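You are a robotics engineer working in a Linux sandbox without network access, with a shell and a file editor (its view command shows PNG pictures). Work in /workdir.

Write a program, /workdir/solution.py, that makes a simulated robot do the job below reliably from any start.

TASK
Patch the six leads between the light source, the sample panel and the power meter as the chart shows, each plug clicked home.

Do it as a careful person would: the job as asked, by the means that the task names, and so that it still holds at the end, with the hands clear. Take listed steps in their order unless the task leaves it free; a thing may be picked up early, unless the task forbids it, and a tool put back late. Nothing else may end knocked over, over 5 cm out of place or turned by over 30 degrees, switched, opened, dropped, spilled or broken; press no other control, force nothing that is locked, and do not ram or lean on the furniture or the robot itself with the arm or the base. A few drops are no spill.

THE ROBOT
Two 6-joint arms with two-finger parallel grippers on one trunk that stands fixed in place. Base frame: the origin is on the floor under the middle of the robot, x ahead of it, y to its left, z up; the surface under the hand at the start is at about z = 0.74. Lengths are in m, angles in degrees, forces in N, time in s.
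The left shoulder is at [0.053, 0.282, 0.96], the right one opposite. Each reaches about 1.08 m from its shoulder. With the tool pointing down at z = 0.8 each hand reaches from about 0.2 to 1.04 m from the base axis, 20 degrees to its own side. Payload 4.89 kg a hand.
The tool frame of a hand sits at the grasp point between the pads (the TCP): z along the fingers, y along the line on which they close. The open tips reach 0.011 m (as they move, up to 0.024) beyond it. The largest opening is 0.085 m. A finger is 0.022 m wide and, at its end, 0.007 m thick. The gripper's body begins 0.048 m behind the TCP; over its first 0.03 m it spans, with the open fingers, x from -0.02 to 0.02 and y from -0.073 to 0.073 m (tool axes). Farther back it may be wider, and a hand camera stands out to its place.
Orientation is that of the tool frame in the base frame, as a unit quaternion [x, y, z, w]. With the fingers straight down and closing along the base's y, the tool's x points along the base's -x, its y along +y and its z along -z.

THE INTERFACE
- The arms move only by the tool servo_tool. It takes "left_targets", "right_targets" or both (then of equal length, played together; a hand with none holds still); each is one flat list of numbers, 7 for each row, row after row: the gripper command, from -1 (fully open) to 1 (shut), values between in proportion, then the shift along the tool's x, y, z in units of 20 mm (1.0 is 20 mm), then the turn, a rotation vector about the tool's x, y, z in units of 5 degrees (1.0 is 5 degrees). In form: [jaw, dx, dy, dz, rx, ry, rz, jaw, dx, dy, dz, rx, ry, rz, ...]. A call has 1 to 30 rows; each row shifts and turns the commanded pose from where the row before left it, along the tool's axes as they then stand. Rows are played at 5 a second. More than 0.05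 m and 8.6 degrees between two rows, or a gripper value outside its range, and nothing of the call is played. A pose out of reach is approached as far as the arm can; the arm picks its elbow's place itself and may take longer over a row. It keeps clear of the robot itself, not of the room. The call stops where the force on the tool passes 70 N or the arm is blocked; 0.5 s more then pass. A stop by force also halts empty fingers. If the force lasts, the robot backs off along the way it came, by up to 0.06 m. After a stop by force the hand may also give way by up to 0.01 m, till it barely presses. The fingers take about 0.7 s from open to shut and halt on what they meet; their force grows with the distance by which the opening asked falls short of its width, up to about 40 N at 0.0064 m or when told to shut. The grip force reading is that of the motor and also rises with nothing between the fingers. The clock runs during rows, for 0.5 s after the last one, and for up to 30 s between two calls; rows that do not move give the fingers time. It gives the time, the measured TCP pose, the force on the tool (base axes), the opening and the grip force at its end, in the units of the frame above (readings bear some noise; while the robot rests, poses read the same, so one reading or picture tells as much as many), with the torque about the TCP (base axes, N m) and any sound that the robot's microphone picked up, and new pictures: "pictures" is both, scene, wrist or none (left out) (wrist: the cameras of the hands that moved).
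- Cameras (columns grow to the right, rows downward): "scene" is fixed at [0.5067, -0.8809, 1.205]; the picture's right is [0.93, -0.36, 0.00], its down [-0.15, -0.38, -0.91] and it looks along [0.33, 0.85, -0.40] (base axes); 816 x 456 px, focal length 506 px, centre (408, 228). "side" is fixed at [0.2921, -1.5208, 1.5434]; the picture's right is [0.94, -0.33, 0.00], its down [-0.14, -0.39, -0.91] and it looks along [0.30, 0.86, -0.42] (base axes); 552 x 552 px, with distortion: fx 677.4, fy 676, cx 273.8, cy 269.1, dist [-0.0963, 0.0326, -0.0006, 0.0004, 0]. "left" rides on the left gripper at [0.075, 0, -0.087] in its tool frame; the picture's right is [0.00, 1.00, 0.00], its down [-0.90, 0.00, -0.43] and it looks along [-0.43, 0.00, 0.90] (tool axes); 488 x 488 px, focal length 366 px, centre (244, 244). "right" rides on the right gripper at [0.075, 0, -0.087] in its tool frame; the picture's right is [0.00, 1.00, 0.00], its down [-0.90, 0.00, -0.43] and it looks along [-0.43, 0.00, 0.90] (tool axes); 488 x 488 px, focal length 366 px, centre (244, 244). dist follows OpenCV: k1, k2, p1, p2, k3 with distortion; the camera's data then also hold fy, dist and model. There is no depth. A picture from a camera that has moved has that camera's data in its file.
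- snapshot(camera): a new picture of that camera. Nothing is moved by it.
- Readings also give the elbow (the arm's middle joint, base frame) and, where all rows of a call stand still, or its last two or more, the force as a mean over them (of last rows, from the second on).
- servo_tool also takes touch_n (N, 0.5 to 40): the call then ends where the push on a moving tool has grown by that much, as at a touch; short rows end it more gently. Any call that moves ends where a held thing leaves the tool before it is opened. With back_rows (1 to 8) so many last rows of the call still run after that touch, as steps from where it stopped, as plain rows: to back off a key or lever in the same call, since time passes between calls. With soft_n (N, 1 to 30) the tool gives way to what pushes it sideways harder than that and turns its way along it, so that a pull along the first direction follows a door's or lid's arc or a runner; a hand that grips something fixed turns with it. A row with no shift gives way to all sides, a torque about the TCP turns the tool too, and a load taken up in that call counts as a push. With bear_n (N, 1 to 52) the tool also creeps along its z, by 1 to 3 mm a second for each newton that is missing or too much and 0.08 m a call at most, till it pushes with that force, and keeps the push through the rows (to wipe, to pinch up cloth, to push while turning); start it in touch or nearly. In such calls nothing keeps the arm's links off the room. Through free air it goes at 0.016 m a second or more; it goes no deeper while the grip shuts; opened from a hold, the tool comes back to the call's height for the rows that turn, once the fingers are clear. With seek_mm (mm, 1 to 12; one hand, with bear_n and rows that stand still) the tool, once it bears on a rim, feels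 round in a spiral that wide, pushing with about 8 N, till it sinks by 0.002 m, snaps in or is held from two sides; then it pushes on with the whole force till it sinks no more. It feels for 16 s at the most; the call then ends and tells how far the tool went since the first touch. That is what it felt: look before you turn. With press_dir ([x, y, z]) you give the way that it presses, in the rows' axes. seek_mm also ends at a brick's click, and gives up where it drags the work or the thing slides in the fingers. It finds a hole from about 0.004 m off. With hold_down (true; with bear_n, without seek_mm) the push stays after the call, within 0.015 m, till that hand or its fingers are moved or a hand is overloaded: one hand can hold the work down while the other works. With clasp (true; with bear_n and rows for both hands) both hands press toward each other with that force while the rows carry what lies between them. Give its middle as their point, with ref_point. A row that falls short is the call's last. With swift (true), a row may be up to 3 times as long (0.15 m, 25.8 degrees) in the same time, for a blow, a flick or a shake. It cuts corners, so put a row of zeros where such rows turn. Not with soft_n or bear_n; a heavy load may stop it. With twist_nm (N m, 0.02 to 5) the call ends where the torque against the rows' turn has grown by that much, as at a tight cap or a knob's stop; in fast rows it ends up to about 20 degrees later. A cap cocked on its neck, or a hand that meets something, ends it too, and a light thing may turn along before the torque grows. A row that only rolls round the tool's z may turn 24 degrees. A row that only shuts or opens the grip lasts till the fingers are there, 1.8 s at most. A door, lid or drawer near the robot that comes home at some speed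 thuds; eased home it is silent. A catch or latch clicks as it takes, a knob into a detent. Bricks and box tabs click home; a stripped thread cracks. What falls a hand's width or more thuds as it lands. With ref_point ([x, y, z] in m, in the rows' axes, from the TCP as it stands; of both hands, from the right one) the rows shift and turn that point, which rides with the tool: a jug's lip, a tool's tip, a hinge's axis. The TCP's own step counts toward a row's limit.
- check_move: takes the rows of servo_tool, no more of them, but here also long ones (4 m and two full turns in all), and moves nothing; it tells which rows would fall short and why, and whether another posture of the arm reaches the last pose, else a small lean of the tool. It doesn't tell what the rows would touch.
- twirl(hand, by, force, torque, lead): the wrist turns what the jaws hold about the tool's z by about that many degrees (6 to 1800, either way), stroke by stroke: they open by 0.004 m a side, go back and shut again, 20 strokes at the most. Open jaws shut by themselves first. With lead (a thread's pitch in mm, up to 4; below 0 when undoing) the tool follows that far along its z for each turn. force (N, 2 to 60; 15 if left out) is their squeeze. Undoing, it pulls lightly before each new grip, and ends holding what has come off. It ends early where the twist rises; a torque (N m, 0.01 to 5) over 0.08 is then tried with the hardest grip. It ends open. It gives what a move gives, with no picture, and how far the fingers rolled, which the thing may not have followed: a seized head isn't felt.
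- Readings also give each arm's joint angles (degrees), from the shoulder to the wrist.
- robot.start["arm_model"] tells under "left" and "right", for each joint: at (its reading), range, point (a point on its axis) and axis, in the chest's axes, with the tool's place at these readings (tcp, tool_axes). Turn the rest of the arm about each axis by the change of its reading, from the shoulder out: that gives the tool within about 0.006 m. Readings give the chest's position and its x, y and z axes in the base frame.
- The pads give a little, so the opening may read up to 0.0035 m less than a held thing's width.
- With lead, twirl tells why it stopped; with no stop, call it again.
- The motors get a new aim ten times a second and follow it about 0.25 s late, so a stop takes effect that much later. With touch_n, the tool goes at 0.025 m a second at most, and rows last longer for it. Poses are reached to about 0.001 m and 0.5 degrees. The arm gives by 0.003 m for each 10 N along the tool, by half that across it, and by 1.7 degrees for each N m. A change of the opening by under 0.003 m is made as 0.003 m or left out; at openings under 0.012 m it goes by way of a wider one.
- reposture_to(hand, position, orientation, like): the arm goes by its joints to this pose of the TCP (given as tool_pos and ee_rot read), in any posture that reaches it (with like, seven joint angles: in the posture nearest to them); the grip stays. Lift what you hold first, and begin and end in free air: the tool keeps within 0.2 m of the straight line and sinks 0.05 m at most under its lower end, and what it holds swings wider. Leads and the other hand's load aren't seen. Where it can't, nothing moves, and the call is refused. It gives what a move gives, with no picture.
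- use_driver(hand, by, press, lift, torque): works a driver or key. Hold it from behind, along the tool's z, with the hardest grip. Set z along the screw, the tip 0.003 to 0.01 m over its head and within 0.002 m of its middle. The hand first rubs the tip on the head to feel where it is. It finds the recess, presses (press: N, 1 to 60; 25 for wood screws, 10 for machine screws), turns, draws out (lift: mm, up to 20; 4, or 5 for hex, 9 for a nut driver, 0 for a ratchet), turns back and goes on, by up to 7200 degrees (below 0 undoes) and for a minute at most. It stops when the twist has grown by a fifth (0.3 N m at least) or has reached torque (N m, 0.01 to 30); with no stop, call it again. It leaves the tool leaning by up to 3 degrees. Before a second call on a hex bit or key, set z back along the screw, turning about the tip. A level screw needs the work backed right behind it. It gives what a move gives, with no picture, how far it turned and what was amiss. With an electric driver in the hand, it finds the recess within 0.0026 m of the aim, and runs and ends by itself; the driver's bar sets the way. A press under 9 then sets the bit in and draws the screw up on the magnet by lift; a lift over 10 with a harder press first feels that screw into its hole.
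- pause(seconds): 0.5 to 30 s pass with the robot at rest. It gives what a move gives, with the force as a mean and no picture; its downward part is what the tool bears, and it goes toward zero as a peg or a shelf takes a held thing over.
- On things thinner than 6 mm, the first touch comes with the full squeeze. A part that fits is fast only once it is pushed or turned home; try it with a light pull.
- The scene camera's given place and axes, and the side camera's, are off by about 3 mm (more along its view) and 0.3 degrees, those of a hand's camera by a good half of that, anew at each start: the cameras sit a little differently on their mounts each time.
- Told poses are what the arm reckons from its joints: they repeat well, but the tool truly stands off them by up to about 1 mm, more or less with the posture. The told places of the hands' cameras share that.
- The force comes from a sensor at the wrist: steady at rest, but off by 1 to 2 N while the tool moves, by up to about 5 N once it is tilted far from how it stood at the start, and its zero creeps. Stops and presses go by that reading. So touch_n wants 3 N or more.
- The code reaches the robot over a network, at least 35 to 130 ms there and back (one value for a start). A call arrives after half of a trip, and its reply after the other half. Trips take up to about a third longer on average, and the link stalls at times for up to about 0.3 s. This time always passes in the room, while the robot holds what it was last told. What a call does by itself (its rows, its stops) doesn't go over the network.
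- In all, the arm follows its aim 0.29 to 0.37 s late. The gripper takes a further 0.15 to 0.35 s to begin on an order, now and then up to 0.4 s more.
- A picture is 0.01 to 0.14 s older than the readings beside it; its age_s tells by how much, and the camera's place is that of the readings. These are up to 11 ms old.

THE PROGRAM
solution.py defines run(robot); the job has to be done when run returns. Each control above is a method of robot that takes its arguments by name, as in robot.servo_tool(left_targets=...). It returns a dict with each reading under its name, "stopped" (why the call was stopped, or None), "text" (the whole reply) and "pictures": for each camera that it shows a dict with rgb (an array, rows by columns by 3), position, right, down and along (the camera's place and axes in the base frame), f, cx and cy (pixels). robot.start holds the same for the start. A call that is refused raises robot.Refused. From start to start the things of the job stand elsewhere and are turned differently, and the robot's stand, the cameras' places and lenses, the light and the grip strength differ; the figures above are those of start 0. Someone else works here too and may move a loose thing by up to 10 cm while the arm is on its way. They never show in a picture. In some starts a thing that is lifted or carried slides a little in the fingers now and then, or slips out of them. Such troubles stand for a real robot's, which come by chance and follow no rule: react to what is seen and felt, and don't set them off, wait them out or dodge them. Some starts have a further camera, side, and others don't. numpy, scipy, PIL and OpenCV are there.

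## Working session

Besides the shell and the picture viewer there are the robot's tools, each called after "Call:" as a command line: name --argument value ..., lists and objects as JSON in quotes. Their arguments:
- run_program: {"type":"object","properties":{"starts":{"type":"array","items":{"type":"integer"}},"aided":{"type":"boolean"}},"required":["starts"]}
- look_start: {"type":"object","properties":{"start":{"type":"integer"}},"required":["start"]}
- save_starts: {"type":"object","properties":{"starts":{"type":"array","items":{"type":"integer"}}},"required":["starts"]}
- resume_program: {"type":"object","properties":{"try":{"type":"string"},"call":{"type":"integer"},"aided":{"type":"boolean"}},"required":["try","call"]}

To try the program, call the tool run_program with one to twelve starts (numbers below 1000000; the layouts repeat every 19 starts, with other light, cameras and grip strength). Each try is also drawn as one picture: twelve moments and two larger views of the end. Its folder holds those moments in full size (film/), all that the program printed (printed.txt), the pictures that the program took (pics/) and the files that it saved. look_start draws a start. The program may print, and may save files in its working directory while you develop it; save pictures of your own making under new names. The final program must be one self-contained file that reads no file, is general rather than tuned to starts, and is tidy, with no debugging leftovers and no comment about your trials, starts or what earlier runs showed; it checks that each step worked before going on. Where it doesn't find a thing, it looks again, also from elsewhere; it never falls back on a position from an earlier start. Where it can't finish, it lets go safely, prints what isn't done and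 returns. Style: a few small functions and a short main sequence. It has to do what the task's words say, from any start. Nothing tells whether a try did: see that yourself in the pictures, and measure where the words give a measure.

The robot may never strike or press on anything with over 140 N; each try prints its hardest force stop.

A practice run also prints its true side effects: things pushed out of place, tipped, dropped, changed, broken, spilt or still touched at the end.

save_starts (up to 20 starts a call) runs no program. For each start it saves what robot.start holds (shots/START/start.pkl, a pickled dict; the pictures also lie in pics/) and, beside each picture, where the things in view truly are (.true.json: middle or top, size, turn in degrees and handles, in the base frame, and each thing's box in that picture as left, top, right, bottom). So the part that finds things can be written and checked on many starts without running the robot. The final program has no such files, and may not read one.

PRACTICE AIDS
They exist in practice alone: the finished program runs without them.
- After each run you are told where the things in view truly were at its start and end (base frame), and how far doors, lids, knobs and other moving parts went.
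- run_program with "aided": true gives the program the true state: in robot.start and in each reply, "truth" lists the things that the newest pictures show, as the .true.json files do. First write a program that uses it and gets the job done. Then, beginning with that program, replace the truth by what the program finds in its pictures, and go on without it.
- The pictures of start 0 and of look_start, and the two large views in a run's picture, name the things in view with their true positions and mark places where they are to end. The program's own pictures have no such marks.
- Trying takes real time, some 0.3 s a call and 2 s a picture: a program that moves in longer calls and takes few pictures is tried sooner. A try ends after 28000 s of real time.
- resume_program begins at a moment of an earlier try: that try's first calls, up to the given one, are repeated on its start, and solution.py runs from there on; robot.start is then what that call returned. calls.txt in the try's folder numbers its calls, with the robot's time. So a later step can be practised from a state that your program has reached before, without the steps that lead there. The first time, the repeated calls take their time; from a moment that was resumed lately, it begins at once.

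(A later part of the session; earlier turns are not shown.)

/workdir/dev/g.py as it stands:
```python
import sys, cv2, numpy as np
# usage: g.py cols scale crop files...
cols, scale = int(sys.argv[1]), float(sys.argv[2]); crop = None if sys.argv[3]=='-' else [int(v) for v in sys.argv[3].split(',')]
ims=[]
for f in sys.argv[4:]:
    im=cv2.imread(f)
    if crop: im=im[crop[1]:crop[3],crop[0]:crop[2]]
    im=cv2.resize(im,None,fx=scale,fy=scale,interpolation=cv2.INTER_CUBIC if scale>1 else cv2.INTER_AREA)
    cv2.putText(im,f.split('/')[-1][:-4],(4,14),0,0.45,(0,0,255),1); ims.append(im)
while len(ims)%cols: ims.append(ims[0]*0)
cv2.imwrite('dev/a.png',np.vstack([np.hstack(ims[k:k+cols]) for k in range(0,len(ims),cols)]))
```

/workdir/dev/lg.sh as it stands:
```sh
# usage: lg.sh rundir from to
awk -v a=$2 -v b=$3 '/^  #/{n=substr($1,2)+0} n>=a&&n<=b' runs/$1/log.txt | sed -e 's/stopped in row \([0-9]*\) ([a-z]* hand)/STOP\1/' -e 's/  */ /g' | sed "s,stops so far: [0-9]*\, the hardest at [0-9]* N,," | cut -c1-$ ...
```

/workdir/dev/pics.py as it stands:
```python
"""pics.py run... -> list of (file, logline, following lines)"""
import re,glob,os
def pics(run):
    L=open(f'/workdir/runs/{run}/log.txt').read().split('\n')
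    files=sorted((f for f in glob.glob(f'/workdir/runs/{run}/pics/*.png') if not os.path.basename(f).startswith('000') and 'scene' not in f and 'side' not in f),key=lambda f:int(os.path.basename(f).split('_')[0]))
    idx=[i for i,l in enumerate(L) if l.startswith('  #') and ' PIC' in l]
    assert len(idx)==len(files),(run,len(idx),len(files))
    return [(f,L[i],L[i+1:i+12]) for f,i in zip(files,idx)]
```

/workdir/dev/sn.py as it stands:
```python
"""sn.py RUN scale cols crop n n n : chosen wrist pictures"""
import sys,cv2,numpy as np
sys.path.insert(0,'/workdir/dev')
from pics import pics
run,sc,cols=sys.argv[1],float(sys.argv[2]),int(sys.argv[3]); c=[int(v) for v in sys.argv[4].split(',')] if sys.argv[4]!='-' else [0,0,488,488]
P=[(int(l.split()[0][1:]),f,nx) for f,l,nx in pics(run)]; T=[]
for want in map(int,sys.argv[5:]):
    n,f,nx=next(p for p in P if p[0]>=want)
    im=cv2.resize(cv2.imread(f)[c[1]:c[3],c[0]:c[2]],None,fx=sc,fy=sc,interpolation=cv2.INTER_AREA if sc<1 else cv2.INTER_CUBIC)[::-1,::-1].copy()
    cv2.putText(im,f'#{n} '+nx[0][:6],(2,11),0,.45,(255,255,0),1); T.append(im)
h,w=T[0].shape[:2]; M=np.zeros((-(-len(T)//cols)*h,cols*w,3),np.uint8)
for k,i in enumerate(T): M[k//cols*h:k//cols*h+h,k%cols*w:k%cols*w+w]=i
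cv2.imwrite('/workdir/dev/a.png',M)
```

View /workdir/dev/a.png

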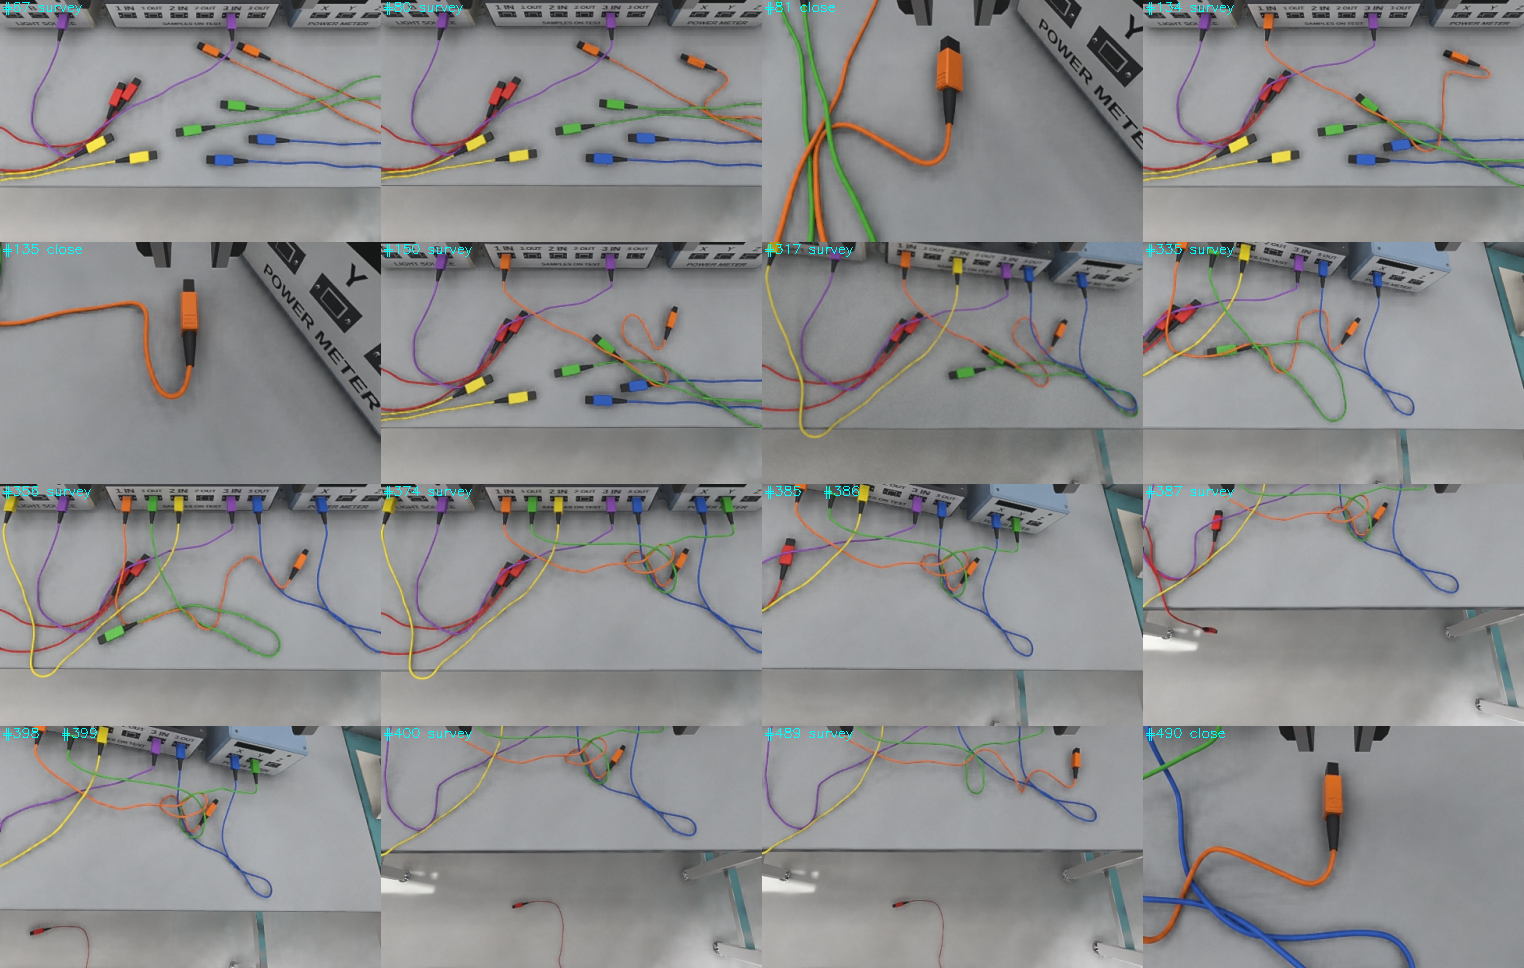

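```bash
cd /workdir; python3 dev/jx.py -a 017_start41 | cut -c1-110 | head -24; python3 dev/sn.py 017_start41 0.78 4 0,0,488,310 10 57 120 165 198 199 208 243 282 283 302 327;  sh dev/lg.sh 017_start41 200 206 200;  sh dev/lg.sh 017_start19 180 185 200
```

```text
== 017_start41: 26 jobs, t=1086.5, Not patched: C
  #10 yellow A l (0.63,0.03,-47) OK
  #27 yellow 2IN r (0.62,-0.05,-48) OK
  #44 orange B r (0.81,-0.40,76) housing/-15 g15.1 relay LOST#50 SNAG INTERRUPTED
  #54 purple C r (0.79,-0.04,-75) housing/3 relay
  #67 purple 3IN r (0.73,-0.15,-75) OK
  #83 orange 1IN r (0.79,-0.32,76) housing/-6 g14.8 relay
  #96 orange 1IN r (0.77,-0.31,77) OK
  #112 orange B r (0.81,-0.40,68) boot/-12 g8.1
  #122 orange B r (0.79,-0.38,72) housing/-3 relay
  #135 orange B r (0.66,-0.19,124) relay
  #148 orange B l (0.65,-0.18,54) OK
  #165 blue 3OUT r (0.64,-0.24,78) OK
  #182 blue X r (0.66,-0.34,53) OK
  #198 purple C r (0.77,-0.11,-70) FORCE#203(70) INTERRUPTED
  #209 green Y r (0.71,-0.22,73) draw OK
  #227 red 2OUT r (0.73,-0.02,-98) OK
  #243 red Z r (0.70,-0.08,-85 X) boot g8.4
  #253 red Z r (0.66,-0.04,-81) back draw OK
  #272 purple C r (0.76,-0.12,-63) boot g8.1
  #282 purple C r (0.78,-0.11,-56) tug#289(4) tug#290(5) tug#291(6) tug#292(7) tug#293(8) tug#294(10) SNAG
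  #302 purple C r (0.73,-0.17,-55 X) nose land10.7
  #309 green 1OUT r (0.73,-0.28,96) draw OK
  #327 purple C r (0.73,-0.17,-55 s0.55 X) boot land7.2
 #200 t=554.6 r n=4 p=[ 0.7695 -0.1087 0.7852] a=[-70.4 9.9 0.1] f=[0.3 0.5 0.4] g=19.1 
 #201 t=556.4 r n=1 p=[ 0.7702 -0.1085 0.7688] a=[-70. 9.9 0.2] f=[ 0.3 -0.2 1.8] g=19.7 {'touch_n': 4} STOP1: TOUCH 
touch 3.5
 #202 t=557.4 r n=1 p=[ 0.7691 -0.1085 0.769 ] a=[-70. 10.2 -0.2] f=[0.6 0.5 1. ] g=19.1 
 #203 t=558.8 r n=1 p=[ 0.7692 -0.1078 0.7701] a=[-70.1 10.2 -0.3] f=[-1.4 1.4 -0.1] g=14.8  | STOP1: the force on the tool passed its limit at 70 N (the readings are from after the stop); the command
interrupted STOP1: the force on the tool passed its limit at 70 N (the readings are from after the stop); the commanded pose is now the measured one
 #204 t=560.7 r n=1 p=[ 0.7557 -0.1102 0.7767] a=[-69.8 10.9 0.9] f=[ 5.7 -0.3 2.9] g=14.8 {'touch_n': 15}  | STOP1: TOUCH 
 #205 t=561.9 r n=1 p=[ 0.7565 -0.1107 0.7755] a=[-69.8 11. 1.3] f=[ 5.8 -0.5 2.8] g=14.8 {'touch_n': 3}  | STOP1: TOUCH 
 #206 t=564.7 r n=1 p=[ 0.7573 -0.1108 0.7764] a=[-69.7 11.1 1.3] f=[0.6 0.3 0. ] g=20.9  
 #180 t=491.1 r n=3 p=[ 0.7374 -0.3824 0.7839] a=[-71.3 -0.4 0.1] f=[-0.4 -0.1 -1.1] g=13.9 
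 #181 t=492.7 r n=1 p=[ 0.7385 -0.383 0.7679] a=[-71.4 -0. -0.2] f=[ 1.5 -0.6 2.2] g=13.9 {'touch_n': 4} STOP1: TOUCH 
touch 4.2
 #182 t=493.8 r n=1 p=[ 0.7378 -0.3835 0.7683] a=[-71.4 0.1 0.1] f=[ 2.1 -0.2 1.2] g=13.9 
 #183 t=495.0 r n=1 p=[ 0.7376 -0.3834 0.7703] a=[-71.4 -0. 0. ] f=[-0.5 0.1 0.4] g=0.0  | STOP1: the force on the tool passed its limit at 70 N (the readings are from after the stop); the commanded p
interrupted STOP1: the force on the tool passed its limit at 70 N (the readings are from after the stop); the commanded pose is now the measured one
 #184 t=496.3 r n=1 p=[ 0.7376 -0.3834 0.7702] a=[-71.4 0.3 0.4] f=[-0.5 0.1 -0.7] g=20.9  
 #185 t=499.0 r n=2 p=[ 0.737 -0.3831 0.8202] a=[-71.4 0.3 0.4] f=[-0.2 0. -1. ] g=20.9 {'touch_n': 9.0}  
```

View /workdir/dev/a.png

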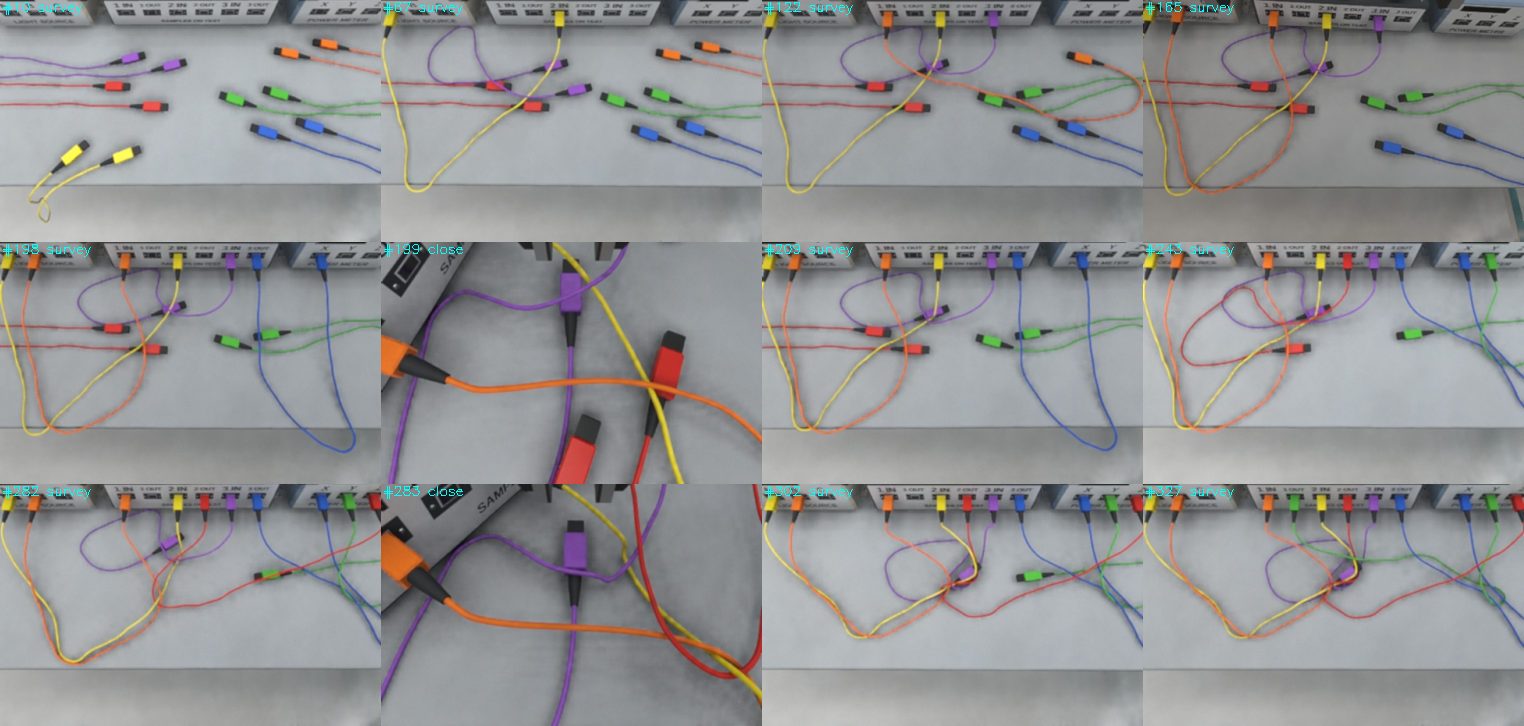

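```bash
cd /workdir; cat > dev/truth.py <<'EOF'
import json,sys
def truth(run): return {n:t for n,t in map(json.loads,open(f'/workdir/runs/{run}/truth.jsonl'))}
if __name__=='__main__':
    last=None
    for n,T in truth(sys.argv[1]).items():
        T=T['things'] if isinstance(T,dict) else T
        if not int(sys.argv[3])<=n<=int(sys.argv[4]): continue
        row=[(t['centre'],t.get('yaw'),t.get('tilt')) if 'plug' in t['name'] else ('lead',t['centre'][2],[c[:2] for c in t['corners'][2:]] if 0 else t['centre'][:2]) for t in T if t['name'].startswith(sys.argv[2])]
        if len(row)==3 and row!=last: print(n,str(row).replace(' ','')); last=row
EOF
python3 dev/truth.py 017_start51 red 0 400 | awk 'NR%2==1' | cut -c1-140| tail -16;  python3 dev/truth.py 017_start41 orange 40 170 | cut -c1-140; ls runs/017_start51/film; python3 dev/g.py 3 0.62 - $(ls runs/017_start51/film/*.png | head -6)
```

```text
2 [('lead',0.742,[0.788,0.226]),([0.759,0.026,0.745],-179.0,90),([0.795,0.096,0.745],178.0,90)]
51 [('lead',0.743,[0.781,0.222]),([0.759,0.026,0.745],-179.0,90),([0.787,0.088,0.746],-171.0,90)]
67 [('lead',0.743,[0.701,0.09]),([0.777,-0.045,0.745],-119.0,90),([0.767,-0.025,0.745],-107.0,90)]
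310 [('lead',0.742,[0.703,0.079]),([0.788,-0.058,0.745],-121.0,90),([0.774,-0.035,0.745],-113.0,90)]
384 [('lead',0.728,[0.697,0.036]),([0.624,0.01,0.581],86.0,1),([0.782,-0.039,0.745],-89.0,90)]
44 [('lead',0.742,[0.763,-0.52]),([0.794,-0.325,0.745],-13.0,90),([0.81,-0.396,0.745],-13.0,90)]
54 [('lead',0.742,[0.763,-0.52]),([0.794,-0.325,0.745],-13.0,90),([0.808,-0.395,0.745],-13.0,90)]
96 [('lead',0.742,[0.748,-0.511]),([0.774,-0.31,0.745],-13.0,90),([0.808,-0.395,0.745],-13.0,90)]
105 [('lead',0.756,[0.72,-0.274]),([0.795,-0.041,0.806],-90.0,90),([0.811,-0.396,0.745],-22.0,90)]
112 [('lead',0.753,[0.733,-0.272]),([0.836,-0.04,0.786],-90.0,90),([0.811,-0.396,0.745],-22.0,90)]
122 [('lead',0.753,[0.728,-0.27]),([0.836,-0.04,0.786],-90.0,90),([0.787,-0.376,0.745],-18.0,90)]
135 [('lead',0.757,[0.729,-0.215]),([0.836,-0.04,0.786],-90.0,90),([0.666,-0.189,0.748],34.0,83)]
148 [('lead',0.752,[0.681,-0.212]),([0.836,-0.04,0.786],-90.0,90),([0.656,-0.182,0.745],144.0,90)]
158 [('lead',0.76,[0.666,0.009]),([0.836,-0.04,0.786],-90.0,90),([0.794,0.112,0.805],90.0,90)]
165 [('lead',0.757,[0.683,0.016]),([0.836,-0.04,0.786],-90.0,90),([0.836,0.112,0.786],90.0,91)]
00_0s.png
01_48s.png
02_103s.png
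03_146s.png
04_233s.png
05_366s.png
06_567s.png
07_747s.png
08_928s.png
09_1085s.png
10_1338s.png
11_1595s.png
```

View /workdir/dev/a.png

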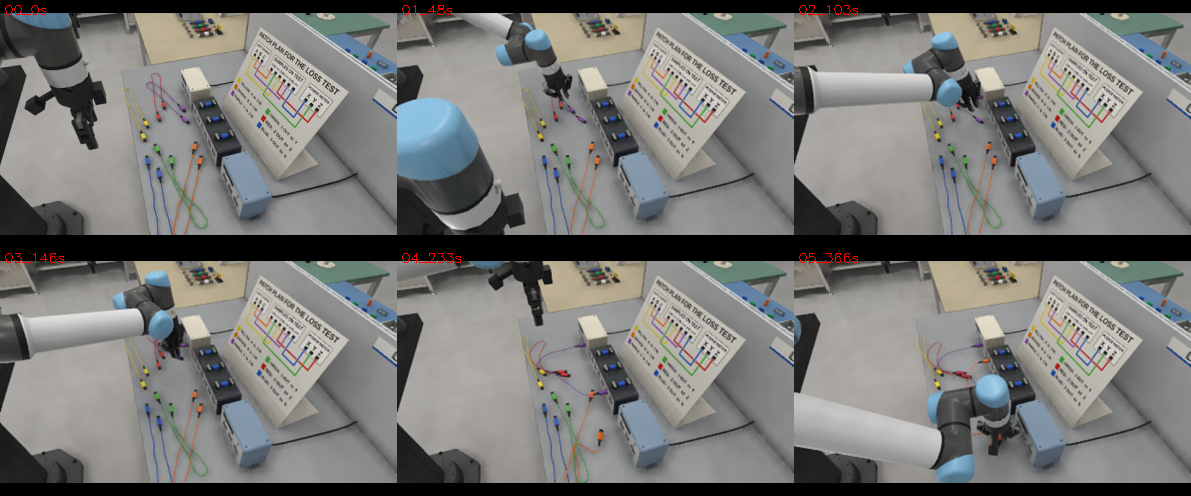

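```bash
cd /workdir; ls; ls dev; wc -l dev/p*.py solution.py; cat dev/p1_core.py
```

```text
dev
pics
runs
shots
solution.py
start0
a.png
b.png
build.sh
dbg_tail.py
devlog.py
feeds.py
g.py
js.sh
jx.py
jx.sh
lg.sh
lib0.py
m0.png
m1.png
m2.png
m3.png
m4.png
mo.py
mont.py
off.py
p1_core.py
p2_plugs.py
p3_job.py
pic.py
pics.py
sheet.py
sheet2.py
sheet3.py
sheet4.py
sn.py
sub.py
sweeps.py
t1.py
t10.py
t11.py
t12.py
t13.py
t14.py
t15.py
t16.py
t17.py
t18.py
t19.py
t2.py
t20.py
t21.py
t3.py
t4.py
t5.py
t6.py
t7.py
t8.py
t9.py
tr.py
truth.py
v1
v2
v3
v4
v5
   295 dev/p1_core.py
   211 dev/p2_plugs.py
   477 dev/p3_job.py
    17 dev/pic.py
     8 dev/pics.py
  1001 solution.py
  2009 total
"""Patch six fibre leads between the light source, the sample panel and the power meter as the chart shows."""
from contextlib import suppress
from dataclasses import dataclass, replace

import cv2
import numpy as np
from scipy.ndimage import map_coordinates
from scipy.optimize import least_squares, minimize
from scipy.spatial.transform import Rotation

PORT_NAMES = ["A", "B", "C", "1 IN", "1 OUT", "2 IN", "2 OUT", "3 IN", "3 OUT", "X", "Y", "Z"]
HUES = {"red": (2, 10), "orange": (23, 11), "yellow": (53, 15),
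        "green": (108, 30), "blue": (221, 20), "purple": (279, 25)}  # middle and half width, degrees
UP = np.array([0.0, 0.0, 1.0])

# Sizes of the equipment (m). Places along a plug count from its middle toward its tip.
BENCH, BENCH_DEPTH, BOX_HEIGHT = 0.74, 0.27, 0.112
PORT_HEIGHT, PORT_PITCH, PLATE = 0.046, 0.044, (0.030, 0.018)
PLUG_TIP, PLUG_WIDTH, PLUG_HEIGHT = 0.031, 0.014, 0.011

# The gripper (m, degrees).
FINGERTIP, FINGER_HALF, FINGER_THICK = 0.0237, 0.011, 0.007
FINGER_MARK = np.array([0.0064, 0.0, 0.0169])  # the middle of the open fingers' outline, in tool axes
WIDE, STRADDLE = 0.085, 0.019
LEAN, HOVER, CARRY, STEP = 10.0, 0.07, 0.11, 0.048
SNAG = 9.0  # N: a cable that pulls this hard is caught somewhere
MOST_TRIES, MOST_STEPS = 30, 110  # for each lead; in all
# Its outline astride a plug: height over the fingertips, half depth and half width; then its wrist and camera.
OUTLINE = np.array([(0.0, 0.011, 0.017), (0.042, 0.013, 0.036), (0.055, 0.02, 0.047), (0.095, 0.02, 0.069), (0.107, 0.02, 0.069)])
GRIPPER = np.array([(x, y, FINGERTIP - height) for height in np.arange(0.0, 0.107, 0.005)
                    for deep, wide in [[np.interp(height, OUTLINE[:, 0], size) for size in OUTLINE.T[1:]]]
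                    for x in np.linspace(-deep, deep, 3) for y in np.linspace(-wide, wide, 9)]
                   + [(x, y, FINGERTIP - height) for x, height in ((-0.037, 0.093), (0.037, 0.093), (-0.056, 0.108), (0.1, 0.108))
                      for y in (-0.025, 0.025)])


class Stuck(Exception):
    """The job cannot be carried on."""


class Interrupted(Exception):
    """A move was refused, or stopped where nothing should have been in its way."""

    def __init__(self, hand, reason):
        super().__init__(reason)
        self.hand = hand


def heading(yaw):
    return np.array([np.cos(np.radians(yaw)), np.sin(np.radians(yaw)), 0.0])


def wrap(angle):
    return (angle + 180.0) % 360.0 - 180.0


def frame(yaw, lean, roll=0.0):
    """Tool axes with the fingers down, leaning toward the heading yaw and rolled about that heading."""
    return Rotation.from_euler("ZXY", [yaw, roll, -lean], degrees=True).as_matrix() * [-1, 1, -1]


# ---------------------------------------------------------------- moving

class Hand:
    def __init__(self, robot, name):
        self.robot, self.name = robot, name
        self.side = 1 if name == "left" else -1
        self.jaw, self.heard = -1.0, ""
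        self.read(robot.start)
        self.camera = (robot.start["pictures"][name]["position"] - self.position) @ self.axes  # in tool axes

    def read(self, reply):
        self.reply = reply
        self.position = np.array(reply[self.name + "_tool_pos"], float)
        self.axes = Rotation.from_quat(reply[self.name + "_ee_rot"]).as_matrix()
        self.force = np.array(reply[self.name + "_ft_force"], float)
        self.gap = reply[self.name + "_finger_gap"]

    @property
    def angles(self):
        yaw, roll, back = Rotation.from_matrix(self.axes * [-1, 1, -1]).as_euler("ZXY", degrees=True)
        return np.array([yaw, -back, roll])

    @property
    def holds(self):
        return self.jaw > 0.99 and self.gap > 0.001

    def set_gap(self, gap):
        """The opening that the next rows ask for."""
        self.jaw = 1.0 - 2.0 * gap / WIDE

    def play(self, rows, picture=False, **options):
        """Play rows of (shift, turn). Only a call that feels its way may stop early."""
        for first in range(0, len(rows), 30):
            flat = [float(v) for row in rows[first:first + 30] for v in (self.jaw, *row)]
            shown = "wrist" if picture and first + 30 >= len(rows) else "none"
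            try:
                self.read(self.robot.servo_tool(**{self.name + "_targets": flat}, pictures=shown, **options))
            except self.robot.Refused as refusal:
                raise Interrupted(self, refusal) from refusal
            LOG(self, len(rows), options)  #DEV
            self.heard += str(self.reply.get("heard", ""))
            if self.reply["stopped"] and options:
                return
            if self.reply["stopped"]:
                raise Interrupted(self, self.reply["stopped"])

    def rows(self, path, step=STEP):
        """Rows along straight lines through poses given as (position, (yaw, lean[, roll]))."""
        rows, here = [], np.r_[self.position, self.angles]
        for position, angles in path:
            there = np.r_[position, angles, 0.0][:6]
            change = there - here
            count = int(max(np.linalg.norm(change[:3]) / step, np.abs(change[3:]).sum() / 8.4)) + 1
            for k in range(count):
                before, after = (frame(*(here + change * i / count)[3:]) for i in (k, k + 1))
                turn = Rotation.from_matrix(before.T @ after).as_rotvec(degrees=True)
                rows.append([*(change[:3] / count @ before / 0.02), *(turn / 5.0)])
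            here = there
        return rows

    def move(self, *path, step=STEP, **options):
        self.play(self.rows(path, step), **options)

    def shift(self, by, **options):
        self.move((self.position + by, self.angles), **options)

    def ease(self, *path):
        """Move among the cables: go on after a passing tug, but give up at a taut cable or a lost plug."""
        slack, held = self.force, self.holds
        for pose in path:
            for tugs in range(1, 7):
                self.move(pose, step=0.035, touch_n=SNAG)
                if not self.reply["stopped"]:
                    break
                if tugs == 6 or held and not self.holds or np.linalg.norm(self.force - slack) > SNAG:
                    raise Interrupted(self, self.reply["stopped"])

    def grip(self, gap):
        self.set_gap(gap)
        self.play([[0.0] * 6])

    def look(self, *path):
        """Move, come to rest and take a picture with the hand's camera."""
        self.play(self.rows(path) + [[0.0] * 6] * 2, picture=True)
        pictures = self.reply.get("pictures") or self.robot.snapshot(camera=self.name)["pictures"]
        return View(pictures[self.name], self.position + self.axes @ self.camera)

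    def reaches(self, position, angles, spare=0.0):
        """Whether the arm gets there with its elbow still bent and its wrist within range."""
        along = frame(*angles)[:, 2]
        wrist = position - 0.242 * along - [0.06, 0.42 * self.side, 0.96]
        radius = np.sqrt(max(wrist[0] ** 2 + wrist[1] ** 2 - 0.134 ** 2, 1e-4))
        bearing = np.degrees(np.arctan2(wrist[1], wrist[0]) + self.side * np.arctan2(0.134, radius))
        link = np.cross(along, heading(bearing + 90.0))
        link *= 0.1 / np.linalg.norm(link)
        stretch = np.hypot(radius - link @ heading(bearing), wrist[2] - link[2])
        return stretch < 0.80 - spare and max(abs(angles[0] - bearing) - 10.0, abs(angles[0])) < 153.0 - 500.0 * spare

    def park(self):
        spot = np.array([0.58, 0.50 * self.side - 0.08, 1.03])
        if np.linalg.norm(self.position - spot) > 0.02:
            self.move((np.r_[self.position[:2], max(self.position[2], 0.90)], self.angles), (spot, (0.0, 0.0)))


def alone(hand, hands):
    """This hand, once the other is out of its way."""
    hands[hand is hands[0]].park()
    return hand


# ---------------------------------------------------------------- seeing

class View:
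    """A hand camera's picture, balanced so that grey things are grey, and its geometry."""

    def __init__(self, picture, eye):
        self.eye, self.axes = eye, np.array([picture[key] for key in ("right", "down", "along")], float)
        self.focal, self.middle = picture["f"], np.array([picture["cx"], picture["cy"]]) - 0.5
        rgb = cv2.GaussianBlur(np.asarray(picture["rgb"], np.float32), (0, 0), 0.6)
        grey = (rgb.min(2) > 0.75 * rgb.max(2)) & (rgb.min(2) > 0.8 * np.median(rgb))
        self.rgb = rgb / np.median(rgb[grey] if grey.any() else rgb, axis=0)

    def pixels(self, points):
        seen = (points - self.eye) @ self.axes.T
        return seen[..., :2] / np.maximum(seen[..., 2:], 1e-3) * self.focal + self.middle

    def rays(self, pixels):
        return (pixels - self.middle) / self.focal @ self.axes[:2] + self.axes[2]

    def meet(self, pixels, point, normal):
        """Where the rays of these pixels meet a plane."""
        rays = self.rays(pixels)
        return self.eye + rays * ((point - self.eye) @ normal / (rays @ normal))[..., None]


def vividness(rgb):
    """How much (0 to 1) each pixel shows a colour rather than grey."""
    _, saturation, value = cv2.split(cv2.cvtColor(rgb, cv2.COLOR_RGB2HSV))
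    return np.clip((saturation - 0.17) / 0.15, 0, 1) * np.clip((saturation * value - 0.08) / 0.08, 0, 1)


def colour_maps(rgb):
    """How much (0 to 1) each pixel shows each lead's colour."""
    hue, vivid = cv2.cvtColor(rgb, cv2.COLOR_RGB2HSV)[..., 0], vividness(rgb)
    return {name: vivid * (np.abs(wrap(hue - middle)) < width) for name, (middle, width) in HUES.items()}


def falling_edge(profile):
    """Where a run of brightness values drops most steeply."""
    drop = np.maximum(-np.diff(profile), 1e-6)
    peak = int(np.argmax(np.convolve(drop, np.ones(3), "same")))
    near = np.arange(max(peak - 2, 0), min(peak + 3, len(drop)))
    return near @ drop[near] / drop[near].sum() + 0.5


def calibrate(hand, views):
    """Correct the told place of the hand's camera by where its last views show the wide open fingers."""
    grey, view = np.max([view.rgb.mean(2) for view in views], axis=0).clip(0, 0.85), views[-1]
    tips, insides = [], []
    for image in (grey, grey[:, ::-1]):
        column = int(140 - falling_edge(image[330:352, 140:95:-1].mean(0)))
        tips.append(280 + falling_edge(image[280:318, column - 18:column - 10].mean(1)))
        insides.append(140 - falling_edge(image[int(tips[-1]) + 38:int(tips[-1]) + 47, 140:95:-1].mean(0)))
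    left, right = insides[0], grey.shape[1] - 1 - insides[1]
    depth = WIDE * view.focal / (right - left)
    slopes = (np.array([(left + right) / 2, np.mean(tips)]) - view.middle) / view.focal
    seen = np.r_[slopes * [depth, depth - 0.009], depth]
    shift = view.axes @ (hand.position + hand.axes @ FINGER_MARK - view.eye) - seen
    LOGV("fingers", np.round(tips, 1), round(left, 1), round(right, 1), (hand.camera + shift @ view.axes @ hand.axes) * 1000)  #DEV
    if abs(tips[0] - tips[1]) < 2.5 and np.abs(shift).max() < 0.010:
        hand.camera = hand.camera + shift @ view.axes @ hand.axes
        for view in views:
            view.eye = view.eye + shift @ view.axes


def find_plates(view):
    """Pixels and rough places of the dark plates that surround the sockets."""
    grey = view.rgb.mean(2)
    dark = grey < 0.6 * cv2.morphologyEx(grey, cv2.MORPH_CLOSE, np.ones((45, 45)))
    dark = cv2.morphologyEx(dark.astype(np.uint8), cv2.MORPH_CLOSE, np.ones((2, 2)))
    found = []
    for outline in cv2.findContours(dark, cv2.RETR_LIST, cv2.CHAIN_APPROX_NONE)[0]:
        area, moments = -cv2.contourArea(outline, True), cv2.moments(outline)
        if area < 150 or area < 0.85 * cv2.contourArea(cv2.convexHull(outline)):
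            continue
        pixel = np.array([moments["m10"], moments["m01"]]) / moments["m00"] - 1.0
        if view.rays(pixel)[2] > -0.15 or outline.min() < 2 or outline.max() > grey.shape[0] - 3:
            continue
        place = view.meet(pixel, UP * (BENCH + PORT_HEIGHT), UP)
        size = np.ptp(view.meet(outline[:, 0].astype(float), place, heading(0.0)), axis=0)[1:]
        if np.all(np.abs(size / PLATE - 1) < (0.2, 0.25)):
            found.append((pixel, place))
    return found


def find_sockets(view):
    """Places of the sockets that a view shows in runs of three; their spacing gives the distance."""
    def places(pose):
        return pose[:3] + np.outer([1, 0, -1], PORT_PITCH * heading(pose[3] + 90.0))

    plates, found = sorted(find_plates(view), key=lambda plate: -plate[1][1]), []
    for run in zip(plates, plates[1:], plates[2:]):
        pixels, rough = (np.array(values) for values in zip(*run))
        fit = least_squares(lambda pose: (view.pixels(places(pose)) - pixels).ravel(), np.r_[rough[1], 0.0],
                            x_scale=[0.001, 0.001, 0.001, 1.0])
        if np.abs(fit.fun).max() < 1.0 and np.linalg.norm(fit.x[:3] - rough[1]) < 0.02:
            found += list(places(fit.x))
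    return found


def read_chart(view):
    """The colours of the lines that end at the chart's twelve port marks, from A to Z, or None."""
    value = view.rgb.max(2)
    mark = value < 0.5 * cv2.morphologyEx(value, cv2.MORPH_CLOSE, np.ones((15, 15)))
    beyond = np.any([np.roll(mark, -rows, axis=0) for rows in (2, 3, 4)], axis=0)  # the picture is upside down
    ends, names = [], []
    for name, colour in colour_maps(view.rgb).items():
        line = cv2.morphologyEx((colour > 0.7).astype(np.uint8), cv2.MORPH_OPEN, np.ones((7, 1)))
        tips = cv2.dilate(line & beyond, np.ones((5, 5)))
        middles = cv2.connectedComponentsWithStats(tips)[3][1:]
        ends += list(middles)
        names += [name] * len(middles)
    ends = np.reshape(ends, (-1, 2))
    for first in ends:
        for last in ends[ends[:, 0] < first[0] - 120]:
            slope = (last[1] - first[1]) / (last[0] - first[0])
            off = np.abs(ends[:, 1] - first[1] - slope * (ends[:, 0] - first[0]))
            row = np.flatnonzero((off < 3.5) & (ends[:, 0] <= first[0]) & (ends[:, 0] >= last[0]))
            row = row[np.argsort(-ends[row, 0])]
            colours = [names[i] for i in row]
            if sorted(colours) == sorted(2 * list(HUES)) and set(np.argsort(np.diff(ends[row, 0]))[:2]) == {2, 8}:
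                return colours
    return None
```

```bash
cd /workdir; cat dev/p2_plugs.py
```

```text
@dataclass
class Plug:
    """A lying plug (or a stretch of its lead): its middle and the heading of its tip."""
    colour: str
    place: np.ndarray
    yaw: float
    score: float = 0.0

    def points(self, along, across):
        """A grid of points on the level of its axis, given in mm from its middle."""
        along, across = (grid.reshape(-1, 1) / 1000 for grid in np.meshgrid(along, across))
        return self.place + along * heading(self.yaw) + across * heading(self.yaw + 90.0)

    def moved(self, along):
        return replace(self, place=self.place + along * heading(self.yaw))

    def distance(self, other):
        return np.linalg.norm(self.place - other.place)


def skin(*parts):
    """Patches on a plug's sides and top: place (along, across, above), size with the facing (across, above), and kind.

    Each part is given by its two ends and its half widths there (mm), whether it is square, and whether it is coloured.
    """
    patches, turn = [], np.radians(np.arange(-45.0, 226.0, 22.5))
    for ends, halves, square, coloured in parts:
        shape = np.c_[np.cos(turn), np.sin(turn)]
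        shape = np.clip(1.42 * shape, -1, 1) * [1.0, PLUG_HEIGHT / PLUG_WIDTH] if square else shape
        for along in np.arange(ends[0] + 1, ends[1], 2):
            outline = shape * np.interp(along, ends, halves)
            patches += [(along, *middle, side[1], -side[0], coloured)
                        for middle, side in zip((outline[1:] + outline[:-1]) / 2, np.diff(outline, axis=0))]
    return np.array(patches)


SKIN = skin(((-41, -31), (1.3, 1.3), False, True), ((-31, -11), (2.0, 4.3), False, False),  # cable and boot
            ((-10, 18), (7.0, 7.0), True, True), ((19, 31), (5.6, 5.6), True, False))  # housing and nose


class BenchMap:
    """A part of the bench as if seen from straight above, in cells of 1 mm."""

    def __init__(self, view, low, high):
        self.view, self.corner = view, np.r_[low, BENCH + PLUG_HEIGHT / 2]
        x, y = np.meshgrid(*(np.arange(a, b, 0.001) for a, b in zip(low, high)), indexing="ij")
        pixels = view.pixels(np.dstack([x, y, np.full_like(x, self.corner[2])])).astype(np.float32)
        rgb = cv2.remap(view.rgb, pixels, None, cv2.INTER_LINEAR, borderValue=(0.8, 0.8, 0.8))
        self.colours = {name: cv2.GaussianBlur(layer, (0, 0), 1.0) for name, layer in colour_maps(rgb).items()}
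        self.vivid = cv2.GaussianBlur(vividness(rgb), (0, 0), 1.0)
        ground = cv2.morphologyEx(rgb.min(2), cv2.MORPH_CLOSE, np.ones((35, 35)))
        dark = np.clip((0.64 - rgb.max(2) / np.maximum(ground, 0.3)) / 0.18, 0, 1)
        self.dark = cv2.GaussianBlur(dark, (0, 0), 0.8) * (1 - self.vivid)

    def values(self, layer, points):
        """The layer where these points appear in it."""
        eye = self.view.eye
        flat = eye + (points - eye) * ((self.corner[2] - eye[2]) / (points[:, 2:] - eye[2]))
        return map_coordinates(layer, (flat - self.corner)[:, :2].T * 1000, order=1)

    def match(self, plug):
        """How well (-1 to 1) the map shows a plug at this pose; what other leads hide counts neither for nor against."""
        axes = np.array([heading(plug.yaw), heading(plug.yaw + 90.0), UP])
        points, facing = plug.place + SKIN[:, :3] @ axes / 1000, SKIN[:, 3:5] @ axes[1:] @ (self.view.eye - plug.place)
        own, dark, vivid = (self.values(layer, points) for layer in (self.colours[plug.colour], self.dark, self.vivid))
        fitting = np.where(SKIN[:, 5], own + vivid, 2 * dark + vivid - 0.5 * own) - 1
        spilling = self.values(self.colours[plug.colour], plug.points(np.arange(-8, 17, 4), [-12, 12])).mean()
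        return np.average(fitting, weights=np.maximum(facing, 1e-9)) - 0.3 * spilling

    def fit(self, colour, cell):
        """The best pose for a plug whose housing lies at this cell."""
        def plug_at(pose):
            return Plug(colour, self.corner + np.r_[pose[:2], 0] / 1000, wrap(3 * pose[2])).moved(-0.004)

        def misfit(pose):
            return -self.match(plug_at(pose))

        rough = min((np.r_[cell, yaw / 3] for yaw in range(0, 360, 10)), key=misfit)
        best = min((minimize(misfit, pose, method="Nelder-Mead",
                             options={"initial_simplex": pose + 3 * np.eye(4, 3), "xatol": 0.15, "fatol": 0.002})
                    for pose in (rough, rough + [0, 0, 60])), key=lambda result: result.fun)
        return replace(plug_at(best.x), score=-best.fun)

    def plugs(self, colour):
        """The plugs of one colour that are wholly in view, the clearest first."""
        solid, found = cv2.GaussianBlur(self.colours[colour], (0, 0), 6.0), []
        for _ in range(6):
            if solid.max() < 0.40:
                break
            cell = np.unravel_index(np.argmax(solid), solid.shape)
            plug = self.fit(colour, cell)
            cv2.circle(solid, (int(cell[1]), int(cell[0])), 13, 0.0, -1)
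            ends = self.view.pixels(plug.points([-28, 28], [0])) - self.view.middle
            if plug.score > 0.3 and np.abs(ends).max() < self.view.middle[0]:
                found.append(plug)
        found.sort(key=lambda plug: -plug.score)
        return [plug for k, plug in enumerate(found) if all(plug.distance(better) > 0.013 for better in found[:k])]

    def strangers(self, plug, along, across, above=0.004):
        """The share that other leads cover of a patch on or beside the plug (a span and offsets in mm)."""
        points = plug.points(np.arange(*along), across) + above * UP
        return np.mean(self.values(self.vivid, points) - self.values(self.colours[plug.colour], points))

    def crossed(self, plug):
        """Whether another cable lies over the plug's housing, or over its boot and close along its side."""
        beside = max(self.strangers(plug, (-11, 12), side * np.array([7, 8.5, 10]), 0.002) for side in (-1, 1))
        return (self.strangers(plug, (-9, 18), [-4, -2, 0, 2, 4], PLUG_HEIGHT / 2) > 0.04
                or beside > 0.45 and self.strangers(plug, (-40, -11), [-2, 0, 2]) > 0.03)

    def cable(self, plug):
        """Stretches of the plug's cable, with their distance ahead of its middle."""
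        here = plug.moved(-0.031)
        for step in range(1, 30):
            ways = [replace(here, yaw=here.yaw + turn).moved(-0.005) for turn in (0, -8, 8, -16, 16, -27, 27, -40, 40)]
            seen = [self.values(self.colours[plug.colour], way.points([-9, -6, -3, 0, 3], [0])).mean() for way in ways]
            if max(seen) < 0.15:
                return
            here = ways[int(np.argmax(seen - 0.015 * np.arange(len(ways))))]
            if step % 3 == 0:
                yield -0.031 - 0.005 * step, here

    def grasps(self, plug):
        """The ways to take hold of a plug: by its housing to carry it, else by its boot, nose or cable to slide it."""
        found = [Grasp(plug, 0.0, plug.yaw, STRADDLE, LEAN, 15, cost=2.5 * self.crossed(plug))]
        ends = [(-0.024, plug.moved(-0.024), 0.014, 27, 0.5), (0.031, plug.moved(0.031), 0.017, 27, 0.6)]
        for along, part, gap, most_roll, cost in ends + [(along, part, STRADDLE, 9, 2.1 - along) for along, part in self.cable(plug)]:
            clutter = 2 * self.strangers(part, (-11, 12), [-3, 0, 3]) + self.strangers(part, (-11, 12), [-13, -10, -7, 7, 10, 13])
            found.append(Grasp(part, along, wrap(2 * part.yaw) / 2, gap, 0.0, most_roll, cost=cost + clutter))
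        return found


@dataclass
class Grasp:
    """The fingers astride a part of a lying lead that is this far (along) ahead of its plug's middle."""
    part: Plug
    along: float
    yaw: float
    gap: float
    lean: float
    most_roll: int = 0
    roll: float = 0.0
    cost: float = 0.0

    def pose(self, height):
        """The tool's pose with the fingers' lowest corner this high over the bench."""
        axes, down = frame(self.yaw, self.lean, self.roll), frame(self.yaw, 0.0, self.roll)[:, 2]
        corner = np.abs(axes[2, :2]) @ [FINGER_HALF, self.gap / 2 + FINGER_THICK]
        tips = self.part.place + down / down[2] * (BENCH + height + corner - self.part.place[2])
        tips[:2] += 0.002 * down[:2]  # rolled, the lower finger is to meet the part first
        return tips - FINGERTIP * axes[:, 2], (self.yaw, self.lean, self.roll)

    def carried(self, plug, spot):
        """The same grasp once the plug has been taken to another spot."""
        turn = Rotation.from_euler("z", wrap(spot.yaw - plug.yaw), degrees=True)
        return replace(self, part=replace(self.part, place=spot.place + turn.apply(self.part.place - plug.place)),
                       yaw=self.yaw + wrap(spot.yaw - plug.yaw))


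def by_housing(plug, most_roll=0):
    return Grasp(plug, 0.0, plug.yaw, STRADDLE, LEAN, most_roll)


@dataclass
class Hold:
    """How a plug sits in the fingers: its middle in tool axes, and the lean of the tool that makes it level."""
    middle: np.ndarray
    lean: float

    def point(self, along, across=0.0, above=0.0):
        return self.middle + np.array([along, across, above]) @ frame(0.0, self.lean)

    def pose(self, tip, yaw):
        """The tool's pose that puts the plug's tip there, level and pointing along yaw."""
        return tip - frame(yaw, self.lean) @ self.point(PLUG_TIP), (yaw, self.lean)

    def fit_to_insert(self):
        ahead = (frame(0.0, self.lean) @ (self.middle - [0.0, 0.0, FINGERTIP]))[0]
        return -0.004 < ahead < 0.012 and 4.0 < self.lean < 28.0


def measure_hold(hand, view, colour, expected):
    """The hold as the picture shows it; None if the plug is gone or back to front, or another cable hangs on its nose."""
    def pixel(hold, *mark):
        return view.pixels(hand.position + hand.axes @ hold.point(*mark))

    def hold_at(change):
        return Hold(expected.point(0.0015 * change[0], 0.0, 0.001 * change[1]), expected.lean + 4.0 * change[2])

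    def shown(layer, alongs, acrosses):
        pixels = np.array([pixel(hold, along / 1000, across / 1000, 0.004) for along in alongs for across in acrosses])
        return map_coordinates(layer, pixels.T[::-1], order=1).mean()

    column = int(round(pixel(expected, 0.0)[0]))
    strip = view.rgb[:, column - 2:column + 3].mean(1, keepdims=True)
    coloured, light = colour_maps(strip)[colour][:, 0] > 0.5, (2 * strip.max(2) - strip.min(2))[:, 0]
    runs = np.flatnonzero(np.diff(np.r_[0, coloured | (light > 0.75), 0])).reshape(-1, 2)
    housings = [run for run in runs if 235 < run[0] < 340 and 35 < run[1] - run[0] < 95 and coloured[slice(*run)].mean() > 0.25]
    if not housings:
        LOGV("no hold", runs.tolist())  #DEV
        return None
    rows = [row - 5 + falling_edge(sign * light[row - 5:row + 5]) for row, sign in zip(housings[0], (-1, 1))]
    edges = [(-0.0105, 0.0, 0.0051), (0.018, 0.0, 0.0052)]
    fit = least_squares(lambda change: np.r_[np.subtract([pixel(hold_at(change), *edge)[1] for edge in edges], rows), change],
                        np.zeros(3))
    hold, maps = hold_at(fit.x), colour_maps(view.rgb)
    foreign = shown(sum(maps.values()) - maps[colour], range(20, 28), (-3, 0, 3))
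    blunt = min(shown(1.0 * (view.rgb.max(2) < 0.5), range(-22, -18), [across]) for across in (-4.6, 4.6))
    LOGV("hold", colour, np.round(rows, 1), fit.x * [1.5, 1, 4], fit.fun[:2], f"foreign {foreign:.3f} blunt {blunt:.2f}")  #DEV
    return hold if foreign < 0.12 and blunt < 0.7 else None
```

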